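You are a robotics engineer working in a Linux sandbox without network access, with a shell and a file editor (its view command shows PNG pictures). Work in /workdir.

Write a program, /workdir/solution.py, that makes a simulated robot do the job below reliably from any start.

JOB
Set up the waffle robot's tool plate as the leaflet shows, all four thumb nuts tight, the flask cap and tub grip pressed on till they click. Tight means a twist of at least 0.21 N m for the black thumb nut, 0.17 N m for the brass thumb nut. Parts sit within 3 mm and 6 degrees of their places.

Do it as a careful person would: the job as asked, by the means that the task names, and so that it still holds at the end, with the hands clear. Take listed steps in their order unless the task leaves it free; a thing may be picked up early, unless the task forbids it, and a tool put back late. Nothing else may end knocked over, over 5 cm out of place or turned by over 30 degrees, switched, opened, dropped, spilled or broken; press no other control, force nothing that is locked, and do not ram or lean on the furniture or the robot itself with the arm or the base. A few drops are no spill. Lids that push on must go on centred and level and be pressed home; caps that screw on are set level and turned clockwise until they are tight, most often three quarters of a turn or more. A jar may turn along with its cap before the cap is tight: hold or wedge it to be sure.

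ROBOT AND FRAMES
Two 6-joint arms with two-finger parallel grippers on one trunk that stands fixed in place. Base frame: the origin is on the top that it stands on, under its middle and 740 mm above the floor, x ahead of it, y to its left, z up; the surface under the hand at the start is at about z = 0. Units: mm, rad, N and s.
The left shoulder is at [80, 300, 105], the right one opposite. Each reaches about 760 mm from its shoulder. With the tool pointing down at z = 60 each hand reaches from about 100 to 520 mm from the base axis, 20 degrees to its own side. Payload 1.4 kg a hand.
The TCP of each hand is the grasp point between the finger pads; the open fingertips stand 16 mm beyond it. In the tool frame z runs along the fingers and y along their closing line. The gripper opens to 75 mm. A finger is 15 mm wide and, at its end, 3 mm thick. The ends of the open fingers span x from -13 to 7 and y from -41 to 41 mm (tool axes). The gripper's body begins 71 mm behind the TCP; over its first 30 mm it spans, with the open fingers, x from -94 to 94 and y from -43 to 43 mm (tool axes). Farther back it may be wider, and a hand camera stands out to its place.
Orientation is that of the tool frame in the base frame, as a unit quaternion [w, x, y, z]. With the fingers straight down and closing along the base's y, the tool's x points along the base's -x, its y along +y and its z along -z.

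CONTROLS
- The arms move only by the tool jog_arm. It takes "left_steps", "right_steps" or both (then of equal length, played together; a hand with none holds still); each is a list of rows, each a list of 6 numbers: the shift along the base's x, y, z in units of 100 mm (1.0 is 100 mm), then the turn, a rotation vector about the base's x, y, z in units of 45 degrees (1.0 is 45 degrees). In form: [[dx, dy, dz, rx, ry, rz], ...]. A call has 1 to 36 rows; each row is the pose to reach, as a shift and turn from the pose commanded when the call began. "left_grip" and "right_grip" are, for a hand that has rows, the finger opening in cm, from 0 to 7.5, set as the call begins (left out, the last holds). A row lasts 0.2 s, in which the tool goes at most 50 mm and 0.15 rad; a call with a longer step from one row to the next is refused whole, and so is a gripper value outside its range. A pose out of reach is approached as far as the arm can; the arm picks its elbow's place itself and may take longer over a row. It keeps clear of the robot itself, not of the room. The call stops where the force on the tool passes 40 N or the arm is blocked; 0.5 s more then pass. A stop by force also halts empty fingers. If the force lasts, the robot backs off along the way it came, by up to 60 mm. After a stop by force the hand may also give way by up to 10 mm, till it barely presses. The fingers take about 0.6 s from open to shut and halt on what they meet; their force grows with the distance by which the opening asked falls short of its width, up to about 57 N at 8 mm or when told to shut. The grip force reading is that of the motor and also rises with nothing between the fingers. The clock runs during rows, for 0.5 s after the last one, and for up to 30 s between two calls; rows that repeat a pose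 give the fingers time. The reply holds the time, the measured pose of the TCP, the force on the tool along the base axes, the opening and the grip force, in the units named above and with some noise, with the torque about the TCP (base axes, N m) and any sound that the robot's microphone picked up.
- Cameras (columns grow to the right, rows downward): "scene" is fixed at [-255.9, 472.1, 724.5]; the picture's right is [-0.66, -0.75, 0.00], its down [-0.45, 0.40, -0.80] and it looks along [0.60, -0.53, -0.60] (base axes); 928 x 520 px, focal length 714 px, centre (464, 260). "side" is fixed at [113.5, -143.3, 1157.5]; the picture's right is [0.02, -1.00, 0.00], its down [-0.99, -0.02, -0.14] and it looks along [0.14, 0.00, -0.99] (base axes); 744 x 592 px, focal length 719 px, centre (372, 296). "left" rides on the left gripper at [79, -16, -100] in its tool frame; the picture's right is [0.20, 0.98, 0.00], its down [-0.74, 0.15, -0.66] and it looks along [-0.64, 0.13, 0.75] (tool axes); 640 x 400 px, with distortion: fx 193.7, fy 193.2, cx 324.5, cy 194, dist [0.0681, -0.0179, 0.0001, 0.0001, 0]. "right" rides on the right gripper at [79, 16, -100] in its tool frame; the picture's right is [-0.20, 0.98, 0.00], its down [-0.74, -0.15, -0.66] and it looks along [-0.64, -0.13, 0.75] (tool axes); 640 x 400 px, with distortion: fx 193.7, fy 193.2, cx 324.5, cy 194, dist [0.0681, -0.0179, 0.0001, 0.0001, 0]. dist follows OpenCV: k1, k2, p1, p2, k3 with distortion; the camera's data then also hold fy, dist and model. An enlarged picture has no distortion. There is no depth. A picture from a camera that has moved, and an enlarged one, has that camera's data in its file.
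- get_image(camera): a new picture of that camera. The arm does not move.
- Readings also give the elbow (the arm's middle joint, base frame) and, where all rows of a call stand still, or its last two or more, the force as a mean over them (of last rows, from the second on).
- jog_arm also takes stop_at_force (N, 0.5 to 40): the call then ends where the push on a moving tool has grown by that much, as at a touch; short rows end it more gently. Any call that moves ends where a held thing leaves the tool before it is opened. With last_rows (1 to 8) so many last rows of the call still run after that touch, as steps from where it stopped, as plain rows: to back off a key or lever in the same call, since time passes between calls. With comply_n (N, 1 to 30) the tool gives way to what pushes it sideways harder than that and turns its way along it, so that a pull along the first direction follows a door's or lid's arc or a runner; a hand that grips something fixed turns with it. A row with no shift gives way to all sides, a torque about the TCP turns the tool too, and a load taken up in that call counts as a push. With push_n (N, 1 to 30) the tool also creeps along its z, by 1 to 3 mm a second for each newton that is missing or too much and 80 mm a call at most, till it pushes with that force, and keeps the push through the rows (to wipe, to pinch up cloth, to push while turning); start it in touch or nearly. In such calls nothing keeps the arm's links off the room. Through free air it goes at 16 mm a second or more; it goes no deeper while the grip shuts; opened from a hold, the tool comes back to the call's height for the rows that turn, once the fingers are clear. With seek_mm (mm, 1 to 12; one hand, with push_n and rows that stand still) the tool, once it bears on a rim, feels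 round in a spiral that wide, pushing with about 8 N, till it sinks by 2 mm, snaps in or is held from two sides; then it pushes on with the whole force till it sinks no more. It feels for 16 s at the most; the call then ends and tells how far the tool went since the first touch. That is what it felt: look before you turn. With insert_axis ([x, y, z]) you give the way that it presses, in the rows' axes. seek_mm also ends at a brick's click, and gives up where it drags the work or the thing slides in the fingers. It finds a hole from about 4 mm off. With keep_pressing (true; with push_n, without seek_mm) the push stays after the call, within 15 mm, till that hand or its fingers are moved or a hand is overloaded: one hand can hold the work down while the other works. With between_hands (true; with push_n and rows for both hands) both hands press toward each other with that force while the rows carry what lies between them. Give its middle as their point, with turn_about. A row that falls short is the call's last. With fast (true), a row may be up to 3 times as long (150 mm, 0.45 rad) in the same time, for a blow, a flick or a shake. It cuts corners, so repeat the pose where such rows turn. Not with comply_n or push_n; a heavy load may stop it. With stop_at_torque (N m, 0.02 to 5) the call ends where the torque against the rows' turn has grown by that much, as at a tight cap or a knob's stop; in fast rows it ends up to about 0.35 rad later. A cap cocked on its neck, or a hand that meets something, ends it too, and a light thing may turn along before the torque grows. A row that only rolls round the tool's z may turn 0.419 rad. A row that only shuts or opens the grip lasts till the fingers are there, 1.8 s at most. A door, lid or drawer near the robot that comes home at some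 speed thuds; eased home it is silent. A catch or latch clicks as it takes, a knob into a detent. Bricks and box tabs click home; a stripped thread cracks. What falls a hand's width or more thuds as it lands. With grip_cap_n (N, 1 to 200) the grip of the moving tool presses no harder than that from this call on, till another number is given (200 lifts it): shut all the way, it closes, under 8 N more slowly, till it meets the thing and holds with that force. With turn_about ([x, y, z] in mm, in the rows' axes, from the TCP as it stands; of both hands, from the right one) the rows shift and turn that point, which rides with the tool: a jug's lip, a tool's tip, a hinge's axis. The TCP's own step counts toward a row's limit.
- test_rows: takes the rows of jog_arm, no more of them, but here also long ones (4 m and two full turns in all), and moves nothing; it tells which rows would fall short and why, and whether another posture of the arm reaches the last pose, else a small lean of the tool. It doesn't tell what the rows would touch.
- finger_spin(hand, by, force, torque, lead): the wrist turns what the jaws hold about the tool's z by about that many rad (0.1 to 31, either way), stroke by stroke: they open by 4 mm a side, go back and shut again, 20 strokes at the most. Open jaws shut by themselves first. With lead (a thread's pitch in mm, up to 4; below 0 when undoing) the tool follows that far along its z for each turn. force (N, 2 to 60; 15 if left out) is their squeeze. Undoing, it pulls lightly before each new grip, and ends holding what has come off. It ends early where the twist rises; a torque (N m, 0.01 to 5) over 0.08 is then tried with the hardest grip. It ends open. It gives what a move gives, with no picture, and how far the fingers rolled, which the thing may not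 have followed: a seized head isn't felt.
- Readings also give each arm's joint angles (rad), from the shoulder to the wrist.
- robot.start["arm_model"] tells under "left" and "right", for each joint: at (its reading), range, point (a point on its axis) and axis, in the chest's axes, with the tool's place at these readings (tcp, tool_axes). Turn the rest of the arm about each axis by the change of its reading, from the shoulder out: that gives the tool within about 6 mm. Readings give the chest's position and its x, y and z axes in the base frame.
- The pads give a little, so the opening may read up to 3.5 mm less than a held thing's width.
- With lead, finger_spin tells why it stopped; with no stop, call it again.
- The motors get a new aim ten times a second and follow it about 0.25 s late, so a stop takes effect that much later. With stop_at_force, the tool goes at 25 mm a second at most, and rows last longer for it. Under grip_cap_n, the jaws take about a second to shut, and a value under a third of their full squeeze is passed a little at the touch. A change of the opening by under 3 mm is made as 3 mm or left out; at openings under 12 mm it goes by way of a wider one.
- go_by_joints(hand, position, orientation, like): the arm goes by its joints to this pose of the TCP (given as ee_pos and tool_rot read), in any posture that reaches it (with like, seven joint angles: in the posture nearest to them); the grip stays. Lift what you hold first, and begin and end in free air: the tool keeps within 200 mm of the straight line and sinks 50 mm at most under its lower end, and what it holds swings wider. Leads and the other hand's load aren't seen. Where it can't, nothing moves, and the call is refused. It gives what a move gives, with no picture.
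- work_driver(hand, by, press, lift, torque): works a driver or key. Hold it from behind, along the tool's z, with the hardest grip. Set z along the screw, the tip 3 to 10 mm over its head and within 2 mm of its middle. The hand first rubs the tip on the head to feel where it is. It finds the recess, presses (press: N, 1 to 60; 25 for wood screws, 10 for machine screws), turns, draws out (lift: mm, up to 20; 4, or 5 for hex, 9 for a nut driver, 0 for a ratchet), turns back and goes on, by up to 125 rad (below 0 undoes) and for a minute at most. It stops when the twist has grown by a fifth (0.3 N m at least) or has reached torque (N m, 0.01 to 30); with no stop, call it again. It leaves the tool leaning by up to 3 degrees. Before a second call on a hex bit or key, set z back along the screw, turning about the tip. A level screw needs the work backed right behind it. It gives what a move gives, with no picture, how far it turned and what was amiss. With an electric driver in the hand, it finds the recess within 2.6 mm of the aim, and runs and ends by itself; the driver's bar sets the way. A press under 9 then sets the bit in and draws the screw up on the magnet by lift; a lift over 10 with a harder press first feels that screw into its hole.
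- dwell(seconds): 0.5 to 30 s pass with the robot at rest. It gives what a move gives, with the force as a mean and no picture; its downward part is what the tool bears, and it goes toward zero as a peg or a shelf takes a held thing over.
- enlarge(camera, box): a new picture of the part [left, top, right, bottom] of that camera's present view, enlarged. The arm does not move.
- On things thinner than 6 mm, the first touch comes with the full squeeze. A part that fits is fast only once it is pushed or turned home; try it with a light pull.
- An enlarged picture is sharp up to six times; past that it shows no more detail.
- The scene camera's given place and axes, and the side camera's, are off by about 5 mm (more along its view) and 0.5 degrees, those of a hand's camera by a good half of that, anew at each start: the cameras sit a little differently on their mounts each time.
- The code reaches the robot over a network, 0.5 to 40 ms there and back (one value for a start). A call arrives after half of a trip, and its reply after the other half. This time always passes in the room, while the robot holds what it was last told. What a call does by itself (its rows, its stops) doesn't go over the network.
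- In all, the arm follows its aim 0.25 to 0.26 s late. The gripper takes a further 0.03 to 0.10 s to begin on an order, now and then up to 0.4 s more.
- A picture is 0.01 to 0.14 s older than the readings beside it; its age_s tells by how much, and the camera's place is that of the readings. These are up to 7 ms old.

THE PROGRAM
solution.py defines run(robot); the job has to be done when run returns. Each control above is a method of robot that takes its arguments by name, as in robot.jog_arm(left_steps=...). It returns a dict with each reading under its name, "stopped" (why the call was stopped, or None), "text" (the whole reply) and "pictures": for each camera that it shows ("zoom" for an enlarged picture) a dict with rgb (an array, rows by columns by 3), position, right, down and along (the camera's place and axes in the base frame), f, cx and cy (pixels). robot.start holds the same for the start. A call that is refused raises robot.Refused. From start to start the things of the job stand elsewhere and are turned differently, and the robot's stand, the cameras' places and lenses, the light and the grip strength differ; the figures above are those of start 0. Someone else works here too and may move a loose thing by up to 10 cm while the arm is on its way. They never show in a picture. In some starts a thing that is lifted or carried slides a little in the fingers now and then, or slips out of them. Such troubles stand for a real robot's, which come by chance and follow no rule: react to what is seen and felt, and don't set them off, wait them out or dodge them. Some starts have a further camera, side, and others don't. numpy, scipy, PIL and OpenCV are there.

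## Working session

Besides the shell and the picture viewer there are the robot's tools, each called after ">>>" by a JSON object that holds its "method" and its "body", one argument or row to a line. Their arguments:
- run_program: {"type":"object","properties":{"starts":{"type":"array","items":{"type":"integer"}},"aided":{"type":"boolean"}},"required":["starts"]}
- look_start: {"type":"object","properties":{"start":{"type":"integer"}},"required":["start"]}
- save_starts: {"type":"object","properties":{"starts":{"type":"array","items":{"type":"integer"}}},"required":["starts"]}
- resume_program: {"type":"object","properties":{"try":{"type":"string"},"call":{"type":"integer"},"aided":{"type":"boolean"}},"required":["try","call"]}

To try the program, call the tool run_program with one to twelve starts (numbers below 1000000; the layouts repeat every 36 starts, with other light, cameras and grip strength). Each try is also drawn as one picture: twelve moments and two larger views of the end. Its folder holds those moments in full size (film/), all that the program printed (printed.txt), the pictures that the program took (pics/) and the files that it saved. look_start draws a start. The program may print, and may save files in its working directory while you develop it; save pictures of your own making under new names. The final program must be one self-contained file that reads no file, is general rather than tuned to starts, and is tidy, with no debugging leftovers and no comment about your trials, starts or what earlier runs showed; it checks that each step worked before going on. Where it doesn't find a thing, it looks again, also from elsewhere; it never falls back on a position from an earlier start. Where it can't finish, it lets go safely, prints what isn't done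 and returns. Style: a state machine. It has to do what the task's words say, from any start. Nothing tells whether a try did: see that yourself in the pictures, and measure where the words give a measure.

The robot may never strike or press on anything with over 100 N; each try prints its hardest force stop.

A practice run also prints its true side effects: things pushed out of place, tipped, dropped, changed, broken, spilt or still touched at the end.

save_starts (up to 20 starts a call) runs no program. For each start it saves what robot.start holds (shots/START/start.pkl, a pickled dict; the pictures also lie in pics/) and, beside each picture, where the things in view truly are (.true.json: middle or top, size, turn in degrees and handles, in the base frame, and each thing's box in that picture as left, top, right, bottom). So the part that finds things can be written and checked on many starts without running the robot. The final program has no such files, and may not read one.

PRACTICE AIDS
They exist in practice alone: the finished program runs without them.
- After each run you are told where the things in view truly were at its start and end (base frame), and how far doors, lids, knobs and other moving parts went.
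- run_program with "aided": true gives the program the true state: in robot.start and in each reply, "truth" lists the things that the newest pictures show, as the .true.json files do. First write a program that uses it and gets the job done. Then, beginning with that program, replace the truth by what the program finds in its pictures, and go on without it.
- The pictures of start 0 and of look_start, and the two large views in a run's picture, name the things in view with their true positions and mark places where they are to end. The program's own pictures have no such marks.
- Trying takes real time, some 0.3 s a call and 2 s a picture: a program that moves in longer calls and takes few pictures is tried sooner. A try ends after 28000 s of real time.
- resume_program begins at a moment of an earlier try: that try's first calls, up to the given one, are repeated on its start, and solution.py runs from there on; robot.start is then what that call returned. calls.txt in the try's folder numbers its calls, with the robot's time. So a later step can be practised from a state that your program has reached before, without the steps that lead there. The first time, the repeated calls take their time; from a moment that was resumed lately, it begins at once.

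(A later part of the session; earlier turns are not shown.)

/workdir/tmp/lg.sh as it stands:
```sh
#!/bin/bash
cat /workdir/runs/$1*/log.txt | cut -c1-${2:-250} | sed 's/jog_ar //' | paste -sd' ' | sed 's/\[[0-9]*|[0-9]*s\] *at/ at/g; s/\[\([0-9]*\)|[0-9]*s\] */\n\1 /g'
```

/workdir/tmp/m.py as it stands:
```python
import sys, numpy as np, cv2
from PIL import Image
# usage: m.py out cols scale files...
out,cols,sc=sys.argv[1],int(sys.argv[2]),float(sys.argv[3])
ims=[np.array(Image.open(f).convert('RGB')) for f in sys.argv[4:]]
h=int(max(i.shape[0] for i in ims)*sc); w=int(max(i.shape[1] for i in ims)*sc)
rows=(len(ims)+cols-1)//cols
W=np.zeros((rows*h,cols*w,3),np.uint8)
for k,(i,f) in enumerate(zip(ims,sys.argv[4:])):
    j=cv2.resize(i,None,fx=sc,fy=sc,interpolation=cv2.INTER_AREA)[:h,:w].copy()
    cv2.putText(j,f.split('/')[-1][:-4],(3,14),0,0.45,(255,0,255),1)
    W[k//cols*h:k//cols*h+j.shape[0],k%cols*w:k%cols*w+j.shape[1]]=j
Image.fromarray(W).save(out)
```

```bash
cd /workdir; for d in runs/04[2-9]_* runs/05*_* runs/06*_*; do if [ -f $d/log.txt ] && grep -q "!! Slipped" $d/log.txt && ! grep -q "!! DROP" $d/log.txt; then echo "$d $(cat $d/printed.txt | head -1 | cut -c1-50)"; tmp/lg.sh ${d#runs/} 170 | grep -E "APPROACH|left the tool|!! Slipped|hunt .* True" | grep -B2 -A1 "!! Slipped" | cut -c1-130 | grep -v "!! Slipped"; fi; done 2>/dev/null | head -120
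```

```text
runs/054_start76 Not done: pull block
69 APPROACH cradle right w30+14 tilt 0 skew 0 at [314 -596 0] -> final 
98 hunt cradle 44 poses -> [341.5 -553.4 0.2][0 -0 170] 0.97 530 True 36s 
runs/054_start78 The plate is set up.
278 APPROACH nut left w28+14 tilt 0 skew 0 at [252 516 0] -> final 
345 APPROACH body left w44+14 tilt 1 skew 0 at [247 314 -1] -> final 
375 hunt body 26 poses -> [287.8 225.2 14.6][-16 26 113] 0.92 257 True 42s 
runs/054_start80 The plate is set up.
613 APPROACH brass right w24+14 tilt 0 skew 0 at [434 -182 0] -> final 
687 APPROACH tub right w50+14 tilt 0 skew 0 at [148 -624 0] -> final 
718 hunt tub 36 poses -> [218.3 -581.7 0.7][-1 -1 -96] 0.83 389 True 17s 
runs/054_start82 The plate is set up.
430 APPROACH skewer left w12+14 tilt 0 skew 0 at [170 204 0] -> final 
453 APPROACH clamp left w60+14 tilt 0 skew 0 at [340 325 0] -> final 
483 hunt clamp 33 poses -> [347.6 323.7 -0.2][1 -0 103] 0.98 140 True 62s 
runs/054_start83 The plate is set up.
444 APPROACH clamp right w60+14 tilt 0 skew 0 at [180 -42 0] -> final 
457 r 28 [126.2 28.1 60.6]  -> [190.2 -57.4 77.4] F [2 2 0] M [0.00 0.00 0.05] gap 0.0 39.8 stopped in row 5 (right hand): the hel
474 hunt clamp 36 poses -> [179.2 -38.0 -0.4][0 -0 52] 0.95 150 True 61s 
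runs/055_start88 The plate is set up.
479 APPROACH brass right w24+14 tilt 0 skew 0 at [422 -121 0] -> final 
551 APPROACH tub right w50+14 tilt 0 skew 0 at [284 -583 0] -> final 
581 hunt tub 38 poses -> [289.2 -577.0 0.9][-1 -0 134] 0.86 477 True 41s 
runs/058_start151 The plate is set up.
56 APPROACH cradle left w30+14 tilt 0 skew 0 at [208 35 -0] -> final 
69 l 23 [131.9 145.2 35.1]  -> [117.2 52.5 87.0] F [0 -0 -3] M [-0.06 0.01 0.02] gap 0.0 44.5 stopped in row 4 (left hand): the he
86 hunt cradle 44 poses -> [207.4 35.4 -0.4][0 0 -102] 0.96 544 True 14s 
runs/058_start84 The plate is set up.
416 APPROACH skewer left w12+14 tilt -10 skew 0 at [236 288 0] -> final 
443 APPROACH clamp left w60+14 tilt 0 skew 0 at [385 258 -0] -> final 
472 hunt clamp 34 poses -> [395.8 185.4 0.1][-0 -0 53] 0.89 138 True 13s 
runs/058_start91 The plate is set up.
102 APPROACH cradle right w30+14 tilt 0 skew 0 at [162 45 -0] -> [233 -2 0] 
135 hunt cradle 44 poses -> [230.0 -1.6 -0.1][0 0 -78] 0.96 533 True 14s 
--
688 APPROACH brass left w24+14 tilt -9 skew 0 at [134 412 -0] -> final 
766 APPROACH tub right w50+14 tilt 0 skew 0 at [318 -180 1] -> [162 25 0] 
796 hunt tub 37 poses -> [171.1 15.6 0.6][1 0 -105] 0.87 541 True 15s 
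runs/062_start186 Not done: tub grip, flask cap, oil brush, pull blo
566 APPROACH grip right w32+14 tilt -19 skew 0,10 at [619 -184 11] -> [392 -385 11] 
588 APPROACH grip right w32+14 tilt 50 skew 0 at [392 -385 11] -> [167 115 0] 
620 hunt grip 39 poses -> [116.6 313.5 8.9][5 -123 -126] 0.91 70 True 11s 
runs/062_start188 The plate is set up.
479 APPROACH brass right w24+14 tilt 0 skew 0 at [434 -184 0] -> final 
553 APPROACH tub right w50+14 tilt 0 skew 0 at [147 -626 0] -> final 
589 hunt tub 44 poses -> [321.5 -622.5 -0.1][1 1 -73] 0.69 247 True 24s 
runs/062_start91 The plate is set up.
462 APPROACH skewer left w12+14 tilt 20 skew 0 at [348 717 0] -> final 
489 APPROACH clamp left w36+14 tilt 0 skew 0 at [49 492 0] -> final 
516 hunt clamp 32 poses -> [69.3 486.5 -0.2][0 -0 52] 0.93 123 True 16s 
```

```bash
cd /workdir; python3 tmp/m.py tmp/m.png 2 0.7 runs/062_start186/v161.jpg runs/062_start186/v163.jpg; tmp/lg.sh 062_start189 210 | grep -v "test_rows" | sed -n '/^447 /,/^658 /p' | grep -vE "view|held err" | cut -c1-170 | head -190
```

```text
447 APPROACH skewer left w12+14 tilt 0 skew 0 at [264 107 -0] -> final 
448 l 3 [4.8 -10.8 -61.8]  -> [266.7 112.7 121.5] F [-0 1 1] M [0.03 -0.04 -0.05] gap 64.4 0.0   t678  at [-0.2 0.7 -0.6] 
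449 l 1 [0.0 0.0 0.0] {'left_grip': 2.6} -> [266.6 112.5 121.3] F [-1 1 0] M [0.05 0.03 -0.03] gap 25.6 0.1   t679 
451 l 5 [-0.4 -0.7 -67.9]  -> [265.9 112.0 51.8] F [0 0 2] M [0.05 0.04 0.00] gap 25.6 0.0   t680  at [-0.5 0.7 -1.9] 
453 l 2 [0.4 -1.1 -18.2]  -> [266.5 110.3 34.4] F [2 -0 2] M [0.01 0.02 0.00] gap 25.6 0.0   t682  at [0.2 -0.5 0.5] 
454 GRASP  
455 l 1 [-0.4 0.1 -6.4]  -> [266.4 109.9 27.2] F [-0 1 3] M [0.00 0.07 -0.01] gap 25.6 0.1   t683  at [0.4 -0.6 -0.7] 
456 l 1 [0.1 0.1 -2.5]  -> [265.9 109.2 24.6] F [0 1 2] M [0.00 0.03 -0.04] gap 25.6 0.1   t683  at [-0.1 -1.3 0.7] 
457 l 1 [0.0 0.0 0.0] {'grip_cap_n': 200.0, 'left_grip': 0.0} -> [266.4 109.3 24.8] F [-2 1 1] M [-0.03 -0.02 0.03] gap 10.8 54.0   t684 
458 l 2 [0.2 -0.8 10.6]  -> [267.0 109.2 33.6] F [-0 1 -2] M [-0.06 -0.06 0.04] gap 10.8 54.3   t685  at [0.5 -0.2 0.8] 
459 CARRY  
460 l 15 [38.5 -112.2 32.3]  -> [305.4 -2.2 68.3] F [-1 1 2] M [0.07 -0.01 -0.02] gap 10.8 54.0   t689  at [-0.3 0.2 -0.3] 
461 ALIGN  
462 l 2 [0.5 -0.1 -10.3]  -> [307.0 -2.8 57.8] F [-1 -1 1] M [0.03 -0.04 0.01] gap 10.8 53.8   t690  at [1.1 0.8 0.2] 
463 INSERT [-0.1 -0.2 7.6][0.3 0.3 -0.0] 
464 l 15 [-0.8 0.6 -7.8]  -> [306.6 -2.6 54.4] F [-3 4 8] M [0.06 -0.27 0.06] gap 10.8 53.9   t694  at [0.7 -0.2 4.5] 
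465 l 3 [1.5 -0.9 -2.2]  -> [306.9 -2.8 53.9] F [-2 2 10] M [0.06 -0.34 -0.01] gap 10.8 54.1   t695  at [0.0 -0.3 5.9] 
465 ALIGN  
466 l 1 [0.2 1.2 9.5]  -> [306.7 -2.8 56.6] F [1 -1 -1] M [-0.06 0.07 -0.06] gap 10.8 53.9   t696  at [-0.2 -0.3 -0.9] 
468 l 1 [-1.5 -1.5 4.0]  -> [306.2 -2.9 58.5] F [2 -1 -2] M [-0.03 -0.04 -0.04] gap 10.8 54.1   t697  at [0.8 -0.2 0.9] 
470 l 1 [-1.5 0.3 -2.8]  -> [304.7 -3.1 57.9] F [3 -3 1] M [0.04 0.00 -0.07] gap 10.8 53.5   t698  at [-0.5 -0.0 -0.1] 
471 INSERT [-0.4 0.2 7.5][-0.0 0.0 -0.0] 
472 l 15 [-0.7 0.6 -7.5]  -> [305.3 -2.4 52.0] F [-4 4 2] M [0.05 -0.17 0.00] gap 10.8 53.7   t702  at [1.4 0.7 1.5] 
473 l 2 [1.3 -0.9 -2.1]  -> [305.2 -2.8 51.7] F [-3 4 5] M [0.07 -0.19 -0.05] gap 10.8 54.0   t703  at [0.2 0.4 3.2] 
473 RELEASE [0.3 0.3 1.3][-0.2 -0.2 -0.1] 
474 l 1 [0.0 0.0 0.0] {'left_grip': 1.7} -> [305.3 -2.4 52.6] F [1 -2 2] M [0.02 -0.03 -0.01] gap 16.8 0.0   t705 
475 l 4 [0.3 1.7 35.1]  -> [305.8 -0.9 80.5] F [-1 2 -2] M [0.02 -0.03 -0.02] gap 16.8 0.1   t706  at [0.3 1.2 -0.1] 
476 CHECK [-0.5 -0.2 -0.1] 0.6 
476 CHOOSE right skewer try 0 missing [] 
478 APPROACH skewer left w12+14 tilt 0 skew 0 at [376 300 0] -> final 
479 l 16 [71.7 302.5 39.0]  -> [376.8 300.8 122.1] F [5 -0 1] M [-0.02 0.06 -0.01] gap 16.8 0.1   t711  at [-0.8 1.6 2.0] 
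480 l 1 [0.0 0.0 0.0] {'left_grip': 2.6} -> [376.7 300.6 122.0] F [0 -0 0] M [0.00 -0.01 0.00] gap 25.6 0.1   t712 
482 l 5 [0.6 -2.7 -71.4]  -> [377.2 299.5 51.6] F [-1 1 2] M [0.01 0.08 -0.02] gap 25.6 0.0   t714  at [-0.4 0.1 -1.1] 
484 l 2 [0.3 -0.7 -19.7]  -> [378.5 298.8 31.9] F [0 0 2] M [-0.01 0.06 -0.05] gap 25.6 0.1   t715  at [0.9 0.3 -0.3] 
485 GRASP  
486 l 1 [-1.0 0.5 -5.9]  -> [377.4 298.6 25.8] F [-0 0 2] M [0.01 0.04 0.05] gap 25.6 0.1   t716  at [-0.2 -0.1 -0.4] 
487 l 1 [0.3 0.1 -3.8]  -> [377.2 298.9 21.9] F [0 0 2] M [0.03 0.05 0.01] gap 25.6 0.0   t716  at [-0.4 0.2 -0.3] 
488 l 1 [0.0 0.0 0.0] {'grip_cap_n': 200.0, 'left_grip': 0.0} -> [376.9 299.0 21.6] F [-4 -1 1] M [0.03 -0.10 -0.02] gap 10.8 53.8   t717 
489 l 2 [-0.6 0.3 9.9]  -> [375.6 299.1 29.1] F [0 0 -2] M [0.03 -0.06 0.01] gap 10.8 53.4   t718  at [-1.3 0.1 -0.5] 
490 CARRY  
491 l 26 [-73.8 -341.4 38.3]  -> [301.4 -42.3 70.3] F [-4 4 -0] M [0.01 0.03 0.01] gap 10.8 53.8   t724  at [-2.4 -1.0 1.8] 
492 ALIGN  
493 l 2 [2.6 0.6 -9.2]  -> [303.8 -41.9 59.4] F [4 -5 1] M [0.02 0.07 0.00] gap 10.8 54.1   t726  at [0.3 0.2 -0.9] 
495 l 1 [0.9 1.6 -1.7]  -> [304.9 -41.1 59.3] F [-4 5 -2] M [-0.02 0.02 0.02] gap 10.8 53.8   t727  at [-0.3 0.0 -1.3] 
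496 INSERT [0.1 -0.1 6.9][0.1 0.1 0.1] 
497 l 15 [-2.2 -0.6 -7.4]  -> [305.0 -40.6 56.2] F [-4 6 5] M [0.05 -0.28 0.01] gap 10.8 53.9   t730  at [1.4 0.4 4.0] 
498 l 2 [1.3 -0.5 -2.3]  -> [305.9 -40.4 55.6] F [-2 4 9] M [0.02 -0.28 0.02] gap 10.8 54.1   t731  at [1.4 0.7 5.3] 
498 ALIGN  
499 l 1 [-0.7 -0.1 9.3]  -> [305.4 -40.3 58.4] F [-5 6 -2] M [-0.01 -0.06 -0.02] gap 10.8 53.8   t732  at [0.9 0.8 -0.8] 
501 l 1 [-2.7 -2.1 3.3]  -> [302.5 -42.9 60.2] F [7 -7 1] M [0.05 -0.01 -0.06] gap 10.8 54.1   t733  at [-0.2 -0.7 1.0] 
502 INSERT [-0.4 -0.3 7.6][0.0 0.1 -0.0] 
503 l 15 [-0.6 0.6 -9.6]  -> [301.2 -42.3 53.9] F [1 -0 2] M [0.09 -0.02 -0.03] gap 10.8 54.2   t737  at [-0.4 0.4 1.3] 
504 l 2 [1.4 -0.5 -2.3]  -> [301.4 -42.2 52.9] F [0 -1 5] M [0.05 -0.01 0.03] gap 10.8 53.8   t738  at [-1.3 0.5 2.3] 
504 RELEASE [-1.5 0.5 0.2][0.1 0.3 0.0] 
505 l 1 [0.0 0.0 0.0] {'left_grip': 1.7} -> [301.2 -41.9 53.3] F [1 -2 1] M [0.02 0.01 -0.01] gap 16.8 0.2   t739 
506 l 4 [-1.7 1.7 30.9]  -> [301.1 -42.1 80.1] F [3 -4 2] M [0.01 -0.03 0.00] gap 16.8 0.1   t741  at [-0.3 -0.6 -1.2] 
507 CHECK [-1.6 0.7 -1.8] 1.7 
507 CHOOSE fork clamp try 0 missing [] 
509 APPROACH clamp left w60+14 tilt 0 skew 0 at [451 213 0] -> final 
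510 l 17 [151.7 256.2 37.3]  -> [453.3 214.2 118.1] F [-2 1 0] M [-0.03 -0.04 0.01] gap 16.8 0.0   t746  at [0.9 1.0 -0.3] 
511 l 1 [0.0 0.0 0.0] {'left_grip': 7.4} -> [452.7 214.2 116.7] F [1 -0 1] M [0.00 -0.02 -0.04] gap 74.0 0.2   t747 
513 l 5 [0.1 -1.5 -71.1]  -> [452.0 213.4 48.9] F [0 -0 1] M [0.00 0.05 0.00] gap 74.0 0.0   t748  at [-0.7 -0.2 1.6] 
515 l 2 [0.3 -0.1 -21.8]  -> [452.6 211.7 26.6] F [0 1 2] M [-0.03 0.05 0.00] gap 74.0 0.0   t749  at [0.1 -1.3 -0.4] 
516 GRASP  
517 l 1 [-0.6 0.7 -5.7]  -> [451.0 212.7 19.5] F [-6 1 -0] M [-0.02 0.00 0.05] gap 74.0 0.0   t750  at [-1.1 0.4 -1.5] 
518 l 1 [1.3 -1.0 3.0]  -> [453.1 213.0 20.6] F [4 -0 -0] M [0.01 0.01 0.01] gap 74.0 0.0   t751  at [1.0 0.7 -0.4] 
519 l 1 [-1.0 -0.2 1.2]  -> [452.0 212.1 22.3] F [-0 -0 -1] M [0.00 -0.01 0.01] gap 74.0 0.0   t752  at [-0.1 -0.2 1.3] 
520 l 1 [0.2 0.1 -7.5]  -> [453.6 212.3 17.3] F [-0 1 1] M [0.02 0.04 -0.04] gap 74.0 0.0   t752  at [1.5 -0.0 0.3] 
521 l 1 [0.0 0.0 0.0] {'grip_cap_n': 200.0, 'left_grip': 0.0} -> [453.5 212.6 17.1] F [-4 1 1] M [-0.01 -0.12 0.00] gap 59.2 53.7   t754 
522 l 2 [1.5 0.3 11.1]  -> [453.9 212.0 24.5] F [1 0 -2] M [0.00 -0.02 0.00] gap 59.2 54.0   t755  at [0.4 -0.6 -0.6] 
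523 CARRY  
524 l 21 [-149.6 -233.6 66.4]  -> [305.0 -20.8 93.2] F [2 -4 0] M [0.02 -0.01 0.04] gap 59.2 53.4   t760  at [0.5 -0.0 1.3] 
525 ALIGN  
526 l 2 [0.0 -0.8 -8.6]  -> [304.3 -20.5 83.5] F [6 -7 0] M [0.08 0.00 -0.04] gap 59.2 54.3   t761  at [-1.1 0.6 -0.8] 
528 l 1 [0.9 -0.5 0.9]  -> [306.4 -21.5 83.5] F [5 -6 1] M [0.03 0.02 0.03] gap 59.2 53.9   t762  at [1.0 -0.3 -1.0] 
530 l 1 [-0.7 0.9 -0.3]  -> [305.9 -20.7 84.7] F [-6 6 -3] M [0.02 -0.09 0.03] gap 59.2 54.1   t763  at [0.3 0.2 0.2] 
531 INSERT [0.5 0.2 27.8][0.0 -0.1 -0.1] 
532 l 3 [0.0 -1.0 -6.5]  -> [305.5 -21.5 79.9] F [2 -2 1] M [0.09 -0.03 -0.01] gap 59.2 54.3   t765  at [0.1 -0.5 2.4] 
533 l 3 [0.1 -0.1 -6.0]  -> [305.9 -21.6 73.8] F [-1 -0 1] M [0.05 0.01 0.01] gap 59.2 53.8   t766  at [0.6 -0.5 2.3] 
534 l 3 [-0.0 -0.2 -6.0]  -> [305.4 -21.8 67.2] F [-2 0 1] M [0.08 0.00 -0.02] gap 59.2 53.8   t767  at [0.1 -0.6 1.7] 
535 l 3 [-0.0 -0.1 -6.0]  -> [305.1 -22.1 62.4] F [-1 1 1] M [0.05 0.06 0.04] gap 59.2 54.1   t768  at [-0.1 -0.8 2.9] 
535 ALIGN  
536 l 1 [-0.3 0.4 6.9]  -> [305.9 -21.3 65.8] F [-2 2 -3] M [0.05 -0.02 0.01] gap 59.2 54.0   t769  at [0.7 -0.1 -0.1] 
537 INSERT [0.6 -0.2 8.9][0.1 -0.0 -0.2] 
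538 l 3 [0.5 -0.5 -7.4]  -> [305.8 -22.0 59.9] F [4 -3 1] M [0.05 -0.01 0.01] gap 59.2 54.1   t771  at [0.4 -0.7 1.0] 
539 l 2 [0.0 -0.1 -4.0]  -> [304.7 -22.5 57.6] F [4 -4 4] M [-0.01 0.06 -0.02] gap 59.2 53.5   t772  at [-0.6 -1.1 2.7] 
539 RELEASE [-0.7 -1.3 0.7][-0.4 0.2 -0.0] 
540 l 1 [0.0 0.0 0.0] {'left_grip': 6.5} -> [304.7 -22.4 57.9] F [0 -0 1] M [-0.01 -0.02 -0.02] gap 65.2 0.0   t773 
541 l 4 [-1.0 0.1 29.9]  -> [305.6 -22.6 85.1] F [-4 2 -1] M [0.01 -0.06 0.01] gap 65.2 0.0   t774  at [0.8 -0.6 -0.8] 
542 CHECK [-0.2 0.1 0.2] 3.4 
543 l 25 [-109.2 561.1 219.3]  -> [194.1 538.4 305.0] F [2 3 4] M [-0.01 0.02 0.07] gap 65.2 0.0   t780  at [-3.4 0.2 1.1] 
545 RESEAT  
545 APPROACH clamp right w60+14 tilt -3 skew 0 at [303 -26 36] -> [132 71 0] 
546 r 24 [111.5 514.6 -183.7]  -> [308.2 -23.6 121.3] F [2 0 2] M [0.04 0.02 0.05] gap 16.8 0.1   t787  at [0.0 1.9 0.4] 
547 r 1 [0.0 0.0 0.0] {'right_grip': 7.4} -> [308.1 -24.2 120.2] F [0 1 2] M [-0.03 0.02 0.00] gap 74.4 0.0   t788 
549 r 3 [-1.3 -0.9 -34.0]  -> [306.9 -24.0 87.1] F [1 1 2] M [-0.03 0.05 -0.01] gap 74.4 0.0   t789  at [-0.4 0.2 0.9] 
551 r 2 [-1.2 -0.2 -22.4]  -> [306.4 -23.8 64.7] F [0 -0 1] M [-0.03 0.04 0.05] gap 74.4 0.0   t790  at [0.5 0.2 -1.5] 
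552 GRASP  
553 r 1 [-1.0 -0.2 -4.5]  -> [305.4 -24.6 60.1] F [0 0 1] M [-0.04 0.03 0.00] gap 74.4 0.1   t791  at [0.1 -0.9 -0.2] 
554 r 1 [-0.1 0.7 1.0]  -> [305.3 -24.6 60.1] F [1 0 1] M [-0.01 -0.02 -0.05] gap 74.4 0.1   t792  at [-0.0 -0.9 -0.2] 
555 r 1 [-0.0 0.5 0.6]  -> [305.2 -23.9 60.4] F [-3 -4 -1] M [0.00 -0.02 -0.02] gap 74.4 0.1   t793  at [-0.1 -0.2 0.1] 
556 r 1 [-0.3 0.3 -4.0]  -> [304.3 -23.4 55.7] F [4 4 1] M [-0.01 0.06 0.00] gap 74.4 0.0   t794  at [-0.7 0.3 -0.6] 
557 r 1 [0.0 0.0 0.0] {'grip_cap_n': 200.0, 'right_grip': 0.0} -> [304.8 -23.1 55.9] F [0 -0 -0] M [0.00 0.01 0.00] gap 59.2 53.9   t795 
558 r 2 [0.3 0.8 8.2]  -> [304.8 -22.9 63.6] F [-2 -3 -3] M [0.04 -0.02 0.04] gap 59.2 53.1   t796  at [-0.0 0.3 -0.3] 
559 gated body 0.93 30 
559 CARRY  
560 r 36 [-170.4 95.9 -33.7]  -> [134.9 73.5 33.0] F [0 -1 1] M [-0.02 0.03 0.06] gap 59.2 54.1   t804  at [0.8 -0.5 0.7] 
561 SET_DOWN  
562 r 1 [-2.1 2.5 -6.2]  -> [134.3 75.3 26.1] F [0 0 2] M [-0.08 -0.09 0.03] gap 59.2 53.7   t805  at [0.6 -0.5 -0.5] 
563 r 3 [-0.5 0.3 -4.2]  -> [132.9 74.8 22.5] F [0 -2 5] M [0.04 -0.17 0.01] gap 59.2 53.7   t806  at [-0.7 -1.1 0.4] 
563 RELEASE [-0.8 -1.2 -0.1][-0.1 0.1 0.0] 
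564 r 1 [0.0 0.0 0.0] {'right_grip': 6.5} -> [133.0 74.8 23.0] F [-1 -0 1] M [-0.02 -0.01 -0.01] gap 65.6 0.1   t808 
565 r 4 [0.4 -1.2 31.2]  -> [133.7 74.7 49.6] F [-0 -0 -1] M [0.05 -0.07 -0.01] gap 65.6 0.1   t809  at [0.3 0.7 -1.5] 
566 CHOOSE left skewer try 1 missing [] 
568 APPROACH skewer right w12+14 tilt -9 skew 0 at [303 -7 26] -> final 
569 r 26 [183.7 -80.6 68.3]  -> [315.5 -6.3 121.0] F [1 -1 -0] M [0.03 0.05 -0.01] gap 65.6 0.0   t815  at [-1.2 0.5 0.9] 
570 r 1 [0.0 0.0 0.0] {'right_grip': 2.6} -> [316.2 -6.1 121.7] F [-0 -0 1] M [0.00 0.02 0.02] gap 26.4 0.0   t816 
572 r 3 [0.6 1.2 -38.1]  -> [318.1 -4.8 82.9] F [-6 -5 -0] M [0.04 0.00 -0.02] gap 26.4 0.2   t818  at [2.2 0.5 -1.4] 
574 r 2 [-2.6 -0.8 -18.4]  -> [314.7 -5.2 63.0] F [7 6 1] M [0.02 0.00 0.03] gap 26.4 0.0   t819  at [-0.6 0.2 -0.8] 
575 GRASP  
576 r 1 [-0.0 0.6 -6.2]  -> [314.4 -5.3 58.3] F [2 2 1] M [-0.01 0.05 -0.01] gap 26.4 0.0   t820  at [-0.5 -0.7 0.0] 
577 r 1 [-0.0 0.7 1.0]  -> [315.1 -4.2 58.3] F [3 3 1] M [-0.04 0.07 -0.04] gap 26.4 0.1   t821  at [0.1 0.4 0.0] 
578 r 1 [0.0 -0.0 -3.8]  -> [314.6 -4.2 54.4] F [5 4 -0] M [-0.02 0.03 -0.04] gap 26.4 0.1   t821  at [-0.4 0.3 0.1] 
579 r 1 [0.0 0.0 0.0] {'grip_cap_n': 200.0, 'right_grip': 0.0} -> [315.1 -4.1 54.8] F [-5 -4 0] M [0.00 -0.08 -0.06] gap 10.4 54.1   t822 
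580 r 2 [0.5 0.4 9.5]  -> [315.8 -3.6 63.1] F [6 5 1] M [-0.07 -0.04 -0.03] gap 10.4 54.2   t823  at [0.7 0.6 0.3] 
581 CARRY  
582 r 7 [0.9 -2.0 4.6]  -> [315.9 -5.8 69.4] F [-6 -5 -1] M [0.04 -0.01 0.06] gap 10.4 54.2   t826  at [-0.4 -0.3 -0.0] 
583 PUT_BACK  
584 r 10 [1.3 0.1 51.9]  -> [315.6 -5.0 123.4] F [-1 -1 1] M [0.03 0.02 0.06] gap 10.4 54.3   t829  at [-1.6 0.7 2.1] 
585 r 1 [1.0 -1.2 -5.9]  -> [317.1 -5.6 116.3] F [2 3 1] M [0.00 0.00 0.03] gap 10.4 53.7   t829  at [0.6 0.4 -1.0] 
586 r 1 [-0.5 0.1 -6.5]  -> [316.1 -6.2 109.3] F [2 2 2] M [0.00 0.06 0.01] gap 10.4 53.6   t830  at [-0.4 -0.4 -0.1] 
587 r 1 [0.0 0.2 -9.1]  -> [317.5 -5.7 100.2] F [-5 -4 -2] M [0.02 0.04 0.01] gap 10.4 53.8   t831  at [1.1 -0.0 -1.5] 
588 r 1 [-0.2 0.3 -7.7]  -> [317.6 -5.9 92.0] F [-1 -0 2] M [0.03 0.01 0.04] gap 10.4 54.0   t832  at [1.4 -0.3 -2.0] 
589 r 1 [-0.8 0.7 -6.7]  -> [317.9 -5.4 86.4] F [-1 -1 0] M [-0.04 0.03 0.04] gap 10.4 53.6   t832  at [1.7 0.0 0.2] 
590 r 1 [0.1 0.1 -8.7]  -> [317.5 -5.7 76.3] F [-7 -5 -2] M [-0.01 -0.05 0.06] gap 10.4 53.8   t833  at [1.4 -0.3 -2.2] 
591 r 1 [-0.3 0.2 -6.4]  -> [316.3 -5.1 69.4] F [3 1 1] M [0.00 0.02 0.00] gap 10.4 53.9   t834  at [0.2 0.1 -1.2] 
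592 r 1 [0.0 0.3 -7.9]  -> [317.2 -4.6 62.6] F [3 2 1] M [-0.03 0.05 0.00] gap 10.4 54.3   t834  at [1.1 0.4 -0.1] 
593 r 1 [-0.0 0.2 -7.9]  -> [316.3 -4.5 57.2] F [6 4 8] M [-0.07 0.03 0.01] gap 10.4 54.1   t835  at [0.2 0.4 2.3] 
593 RELEASE [302.4 -5.1 36.2][0.7 -3.1 -90.0] 
594 r 1 [0.0 0.0 0.0] {'right_grip': 1.7} -> [315.8 -5.0 57.7] F [2 1 2] M [-0.02 0.02 -0.04] gap 17.2 0.1   t837 
595 r 4 [0.3 -1.2 30.7]  -> [316.2 -5.8 82.6] F [6 5 2] M [-0.03 -0.01 0.00] gap 17.2 0.0   t838  at [0.2 -0.4 -3.0] 
596 CHOOSE left skewer try 2 missing [] 
597 r 24 [-119.6 -533.2 218.5]  -> [196.2 -538.7 302.5] F [2 -1 4] M [0.05 0.04 0.01] gap 17.2 0.1   t844  at [-1.3 -0.5 -1.4] 
599 APPROACH skewer left w12+14 tilt -25 skew 0 at [300 -44 26] -> final 
600 l 35 [93.3 -580.2 -187.4]  -> [288.4 -41.2 119.2] F [-0 0 2] M [0.02 0.06 0.03] gap 65.2 0.1   t852  at [-3.0 -3.1 -2.0] 
601 l 1 [0.0 0.0 0.0] {'left_grip': 2.6} -> [287.4 -41.0 117.1] F [-0 -0 -1] M [0.01 0.07 0.03] gap 26.4 0.1   t853 
603 l 3 [2.7 1.5 -35.2]  -> [290.6 -39.4 83.8] F [-1 -0 1] M [-0.02 0.06 0.03] gap 26.4 0.1   t855  at [-0.4 0.7 -0.2] 
605 l 2 [-0.2 -0.1 -20.4]  -> [290.7 -40.2 64.1] F [-1 -0 2] M [0.04 0.01 0.00] gap 26.4 0.1   t856  at [-0.1 -0.7 0.3] 
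606 GRASP  
607 l 1 [-1.5 0.1 -6.8]  -> [289.3 -39.8 57.4] F [-1 2 1] M [0.05 -0.01 0.02] gap 26.4 0.0   t857  at [-0.5 -0.1 -0.2] 
608 l 1 [0.2 -0.2 -3.7]  -> [289.4 -41.0 53.6] F [-1 3 1] M [0.03 0.02 -0.03] gap 26.4 0.1   t858  at [-0.1 -1.2 -0.0] 
609 l 1 [0.0 0.0 0.0] {'grip_cap_n': 200.0, 'left_grip': 0.0} -> [289.5 -40.7 53.4] F [-0 0 1] M [0.05 -0.02 -0.05] gap 10.8 53.9   t859 
610 l 2 [0.2 -0.8 10.6]  -> [289.4 -41.2 62.0] F [1 -4 -1] M [0.03 0.02 0.00] gap 10.8 54.1   t860  at [-0.2 -0.6 0.6] 
611 CARRY  
612 l 11 [1.0 40.4 2.8]  -> [290.3 -1.2 66.0] F [-1 -0 3] M [-0.03 0.09 0.00] gap 10.8 53.7   t863  at [-0.0 -0.2 -0.7] 
613 ALIGN  
614 l 1 [0.9 -1.0 -7.5]  -> [293.8 -2.0 63.9] F [-4 -2 8] M [0.01 0.12 0.02] gap 10.8 53.7   t864  at [2.5 0.2 5.4] 
616 l 1 [-1.9 -0.0 -4.7]  -> [294.0 -2.1 62.8] F [-5 4 9] M [0.00 0.05 0.05] gap 10.8 53.8   t865  at [2.4 -0.3 4.9] 
618 l 1 [-2.3 0.6 -4.1]  -> [294.1 -2.4 62.3] F [-6 3 13] M [0.06 0.15 0.02] gap 10.8 53.8   t866  at [3.0 -0.5 5.7] 
619 INSERT [4.0 -0.5 14.9][-0.3 -1.6 0.1] 
620 l 17 [-2.7 -0.5 -8.6]  -> [299.6 -3.8 61.8] F [-2 -3 12] M [0.08 -0.07 0.06] gap 10.8 54.2   t870  at [10.1 -1.7 13.8] 
621 l 6 [1.1 0.9 -4.2]  -> [301.7 -3.9 60.7] F [-7 2 17] M [0.02 0.05 0.06] gap 10.8 54.0   t872  at [10.9 -1.9 14.2] 
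621 ALIGN  
622 l 2 [0.2 -0.8 12.8]  -> [298.1 -5.2 63.2] F [3 -2 4] M [0.03 -0.14 -0.07] gap 10.8 54.4   t873  at [7.1 -3.2 6.6] 
624 l 2 [-11.0 3.3 -8.6]  -> [293.4 -5.2 62.1] F [5 2 10] M [-0.03 -0.06 -0.02] gap 10.8 54.4   t874  at [6.1 -2.2 5.9] 
626 l 2 [-5.3 2.3 -4.4]  -> [292.2 -4.6 61.6] F [4 2 11] M [-0.03 -0.05 -0.02] gap 10.8 53.9   t876  at [5.9 -2.0 6.4] 
627 INSERT [6.8 -2.2 15.9][-0.7 -2.2 0.3] 
628 l 18 [-4.5 1.2 -9.1]  -> [292.1 -2.9 60.3] F [0 -1 15] M [-0.01 -0.23 -0.02] gap 10.8 53.6   t880  at [7.2 -0.7 13.7] 
629 l 6 [1.8 1.2 -4.2]  -> [293.6 -1.6 58.3] F [-3 0 21] M [0.05 -0.07 0.04] gap 10.8 54.1   t882  at [6.6 0.3 13.2] 
629 ALIGN  
630 l 1 [0.8 -1.0 12.6]  -> [292.0 -4.1 61.8] F [4 -5 9] M [0.05 -0.24 0.02] gap 10.8 54.1   t883  at [4.6 -2.3 6.6] 
632 l 2 [-6.9 3.1 -6.3]  -> [290.3 -3.7 60.8] F [4 1 12] M [-0.02 -0.32 0.04] gap 10.8 54.1   t884  at [4.3 -2.0 6.4] 
633 gated skewer 0.91 30 
634 l 2 [-3.8 2.7 -6.1]  -> [288.9 -1.7 58.5] F [3 -1 19] M [-0.04 0.06 -0.07] gap 10.8 54.1   t885  at [3.4 -0.1 4.8] 
635 gated skewer 0.84 30 
635 INSERT [4.5 -2.0 15.4][-0.9 -1.4 0.3] 
636 l 18 [-2.9 2.1 -9.2]  -> [291.0 0.0 56.1] F [-2 -1 24] M [-0.02 -0.30 0.02] gap 10.8 54.0   t889  at [6.9 -0.7 12.2] 
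637 l 5 [2.1 0.1 -3.8]  -> [292.1 0.4 53.6] F [-4 -1 25] M [-0.03 -0.21 0.01] gap 10.8 54.1   t891  at [6.0 -0.3 10.8] 
637 ALIGN  
638 l 1 [0.2 -0.8 12.6]  -> [291.1 -2.6 59.9] F [3 -2 15] M [-0.06 -0.37 0.04] gap 10.8 53.9   t892  at [4.9 -2.9 6.9] 
640 l 2 [-6.1 2.7 -5.6]  -> [289.0 -0.7 57.6] F [2 1 21] M [-0.10 -0.25 0.01] gap 10.8 54.1   t893  at [3.2 0.1 4.8] 
641 gated skewer 0.89 30 
642 l 2 [-3.6 2.9 -6.3]  -> [288.2 -0.2 53.9] F [2 -2 26] M [-0.09 0.06 -0.06] gap 10.8 54.4   t894  at [3.1 -0.9 3.2] 
643 INSERT [3.8 -1.6 15.5][-1.0 -1.3 0.4] 
644 l 18 [-3.5 1.6 -10.0]  -> [290.7 1.0 52.6] F [-2 0 28] M [-0.03 -0.44 0.00] gap 10.8 53.9   t898  at [7.7 -0.4 13.5] 
645 l 5 [2.5 0.1 -3.3]  -> [291.9 0.8 52.0] F [-7 -2 38] M [-0.05 0.03 -0.04] gap 10.8 53.9   t900  at [6.6 -0.9 13.3] 
645 ALIGN  
646 l 1 [1.0 -0.7 12.5]  -> [291.7 0.1 55.2] F [3 -2 21] M [-0.09 -0.33 0.01] gap 10.8 53.5   t901  at [5.4 -1.5 6.4] 
648 l 2 [-6.9 3.3 -4.8]  -> [289.3 0.4 53.6] F [3 -5 27] M [0.01 -0.27 -0.06] gap 10.8 54.1   t902  at [3.2 -1.7 5.6] 
650 l 2 [-4.7 2.0 -6.4]  -> [288.2 0.4 52.1] F [2 1 35] M [-0.19 0.05 -0.06] gap 10.8 54.2   t903  at [3.5 -1.3 5.7] 
```

View /workdir/tmp/m.png

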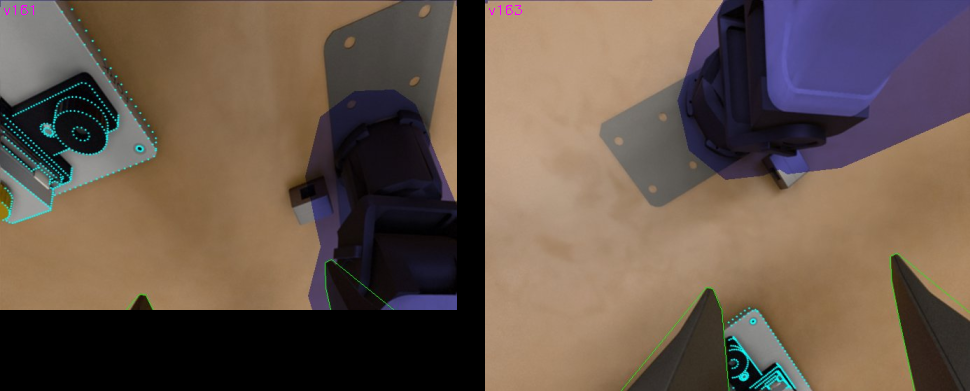

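```bash
cd /workdir; tmp/lg.sh 062_start189 260 | grep -v "test_rows" | sed -n '/^650 /,/^664 /p;/^690 /,$p' | cut -c1-260 | head -50; tmp/lg.sh 062_start189 200 | grep -E "^(581|582|583|596|613) "; cat tmp/skw.py
```

```text
650 l 2 [-4.7 2.0 -6.4]  -> [288.2 0.4 52.1] F [2 1 35] M [-0.19 0.05 -0.06] gap 10.8 54.2   t903  at [3.5 -1.3 5.7] 
651 view 172 left body 0.92 holder 1.00 dock 0.90 plate 0.95 cap 0.94 grip 0.80 skewer 0.92 
651 held err [4.1 -1.3 15.8][-0.6 -1.6 0.4] slide [-0.5 0.5 -1.6][-2.1 -5.3 -1.1] 
651 INSERT [4.1 -1.3 15.8][-0.6 -1.6 0.4] 
652 l 17 [-2.7 0.7 -8.6]  -> [294.6 -1.2 63.5] F [1 -1 6] M [-0.06 -0.13 -0.07] gap 10.8 54.4 stopped in row 10 (left hand): the force on the tool passed its limit at 40 N (the reading stops so far: 1, the hardest at 40 N | stopped in row 10  at [10.8 -2.8 26.
653 l 11 [-56.0 24.6 -72.9]  -> [302.1 3.1 62.5] F [1 0 4] M [0.03 -0.23 0.02] gap 10.8 53.8 stopped in row 8 (left hand): the force on the tool passed its limit at 44 N (the readings stops so far: 2, the hardest at 44 N | stopped in row 8 (  at [14.3 2.4 24.2
653 ALIGN  
654 l 5 [-63.4 19.9 -61.7]  -> [293.1 12.2 43.4] F [1 1 30] M [-0.20 -0.58 0.04] gap 10.8 54.0  stops so far: 2, the hardest at 44 N t909  at [5.4 11.6 -5.2] 
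654 !! Blocked 
654 BACK_OFF  
655 l 4 [6.1 10.5 25.3]  -> [269.3 24.9 34.3] F [5 -3 11] M [-0.09 -0.57 0.01] gap 10.8 53.9  stops so far: 2, the hardest at 44 N t911  at [-24.5 13.1 -39.1] 
655 PUT_BACK  
656 l 17 [-9.2 -55.1 73.0]  -> [222.8 4.1 132.6] F [-2 5 -2] M [-0.04 -0.04 -0.04] gap 10.8 53.9  left hand out of reach, approached as far as the arm can: row 11 (row 11: joint 4 at its end (1 is at the shoulder); short by 12.0 mm and 0.017 
657 l 10 [-9.0 46.9 -134.3]  -> [214.8 57.0 24.9] F [-1 -0 8] M [-0.12 0.12 -0.01] gap 10.8 53.7 stopped in row 10 (left hand): the force on the tool passed its limit at 46 N (the reading stops so far: 3, the hardest at 46 N | stopped in row  at [-54.5 32.1 -9
657 !! Blocked 
657 BACK_OFF  
658 l 6 [-60.0 24.8 18.0]  -> [156.3 81.5 40.0] F [-0 -1 -3] M [-0.04 -0.08 0.01] gap 10.8 53.3  stops so far: 3, the hardest at 46 N t918  at [-59.1 24.6 -14.9] 
658 PUT_BACK  
659 l 24 [82.2 -102.9 56.3]  -> [100.4 98.8 53.2] F [2 -4 2] M [-0.02 -0.32 -0.14] gap 10.8 53.7  left hand out of reach, approached as far as the arm can: row 4 (row 4: joint 4 at its end (1 is at the shoulder); short by 12.0 mm and 0.0 rad 
660 l 2 [-3.6 0.8 -5.6]  -> [98.2 101.6 49.8] F [0 -1 6] M [0.06 -0.48 -0.20] gap 10.8 54.2  stops so far: 3, the hardest at 46 N t921  at [-58.1 20.1 9.8]  at [-191.0 139.9 -92.3] 
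660 !! Blocked 
660 BACK_OFF  
661 l 6 [-52.3 8.0 55.2]  -> [87.1 102.1 52.6] F [-1 2 2] M [-0.04 -0.39 -0.15] gap 10.8 53.5  left hand out of reach, approached as far as the arm can: row 1 (row 1: joint 4 at its end (1 is at the shoulder); short by 11.0 mm and 0.052 rad)  at [-11.5 0.4 -26
661 PUT_BACK  
662 l 28 [149.9 -123.2 46.6]  -> [85.2 102.0 53.3] F [1 -0 3] M [0.01 -0.30 -0.11] gap 10.8 53.9  left hand out of reach, approached as far as the arm can: row 1 (row 1: joint 4 at its end (1 is at the shoulder); short by 17.0 mm and 0.105 r 
663 l 3 [-47.6 2.0 27.1]  -> [82.0 104.3 53.6] F [2 -3 4] M [0.09 -0.43 -0.21] gap 10.8 54.3  left hand out of reach, approached as far as the arm can: row 1 (row 1: joint 4 at its end (1 is at the shoulder); short by 16.0 mm and 0.087 rad)   at [-5.1 2.2 1.0]
663 !! Blocked 
663 BACK_OFF  
664 l 6 [-50.3 2.4 56.7]  -> [78.6 103.8 54.6] F [3 -3 2] M [0.02 -0.40 -0.18] gap 10.8 54.6  left hand out of reach, approached as far as the arm can: row 1 (row 1: joint 4 at its end (1 is at the shoulder); short by 17.0 mm and 0.087 rad)   at [-3.7 -0.6 -27
690 l 1 [-0.7 -0.7 6.1]  -> [-34.3 60.5 145.2] F [2 -3 -1] M [0.04 -0.04 -0.01] gap 10.8 54.1  stops so far: 3, the hardest at 46 N t945  at [-17.4 -19.4 37.0]  at [-323.5 98.8 3.1] 
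690 !! Blocked 
690 BACK_OFF  
691 l 6 [-0.4 -26.5 65.9]  -> [-31.1 57.0 151.6] F [3 -3 -1] M [0.05 -0.08 -0.09] gap 10.8 53.8  left hand out of reach, approached as far as the arm can: row 1 (row 1: joint 4, 5 at its end (1 is at the shoulder); short by 9.0 mm and 0.07 r  at [2.7 -3.5 -23.
691 PUT_BACK  
692 l 24 [78.2 -10.0 238.5]  -> [-29.8 56.0 153.8] F [1 -1 -2] M [0.03 -0.03 -0.01] gap 10.8 53.7  left hand out of reach, approached as far as the arm can: row 1 (row 1: joint 4, 5 at its end (1 is at the shoulder); short by 12.0 mm and 0.1 
693 l 3 [-0.1 -26.0 35.9]  -> [-28.8 55.9 154.2] F [-2 3 -0] M [0.03 -0.04 -0.03] gap 10.8 54.6  left hand out of reach, approached as far as the arm can: row 1 (row 1: joint 4, 5 at its end (1 is at the shoulder); short by 14.0 mm and 0.105  at [2.3 -1.1 2.6]
693 !! Blocked 
693 ABANDON  
694 l 4 [0.0 0.0 0.0] {'left_grip': 7.5, 'right_grip': 7.5} -> [-30.1 57.8 161.8] F [2 4 5] M [-0.26 -0.07 0.40] gap 74.0 0.0  heard: thud, thud | stops so far: 3, the hardest at 46 N t950 
694 REPORT 
581 view 150 right body 0.91 dock 0.94 holder 1.00 skewer 0.95 plate 1.00 grip 0.89 cradle 0.98 skewer 0.75 
581 held err [0.8 1.4 7.8][0.3 -1.3 0.2] slide [-0.8 -0.6 -0.0][0.7 -0.7 0.1] 
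581 CARRY  
582 r 7 [0.9 -2.0 4.6]  -> [315.9 -5.8 69.4] F [-6 -5 -1] M [0.04 -0.01 0.06] gap 10.4 54.2   t826  at [-0.4 -0.3 -0.0] 
583 view 151 right body 0.93 dock 0.92 holder 1.00 skewer 0.95 cradle 0.96 plate 1.00 grip 0.79 skewer 0.87 
583 held err [-1.3 0.6 22.5][-1.8 -1.9 -0.1] slide [2.0 0.5 -7.2][2.1 -2.5 0.4] 
583 PUT_BACK  
596 view 152 right body 0.77 dock 0.92 holder 1.00 skewer 0.97 plate 0.99 skewer 0.99 
596 CHOOSE left skewer try 2 missing [] 
613 view 157 left body 0.98 holder 0.98 dock 0.85 plate 0.95 skewer 0.99 cap 0.84 skewer 0.87 
613 held err [-1.7 0.6 15.3][-0.4 0.7 -0.3] slide [-0.1 0.1 -0.8][-0.4 -1.0 -0.8] 
613 ALIGN  
import glob,re,os,sys
for p in sorted(glob.glob('/workdir/runs/0[45][0-9]_*/log.txt')):
    cur=None;out=[]
    for l in open(p):
        m=re.search(r'APPROACH (\w+) (\w+)',l)
        if m: cur=m[1]
        if cur=='skewer' and ' RELEASE ' in l and '[' in l.split('RELEASE')[1]: rel=re.findall(r'\[([^\]]*)\]',l.split('RELEASE')[1])[0]
        if ' CHECK ' in l and cur in('skewer','clamp','brass'):
            v=l.split('CHECK')[1].strip();s='%s %s'%(cur[0],v) if cur=='skewer' else '%s z%s a%s'%(cur[0],v.split(']')[0].split()[-1],v.split(']')[1].strip())
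            if not out or out[-1]!=s: out.append(s)
        if 'RESEAT' in l: out.append('RESEAT')
    if out: print(p.split('/')[-2],' | '.join(out)[:230])
```

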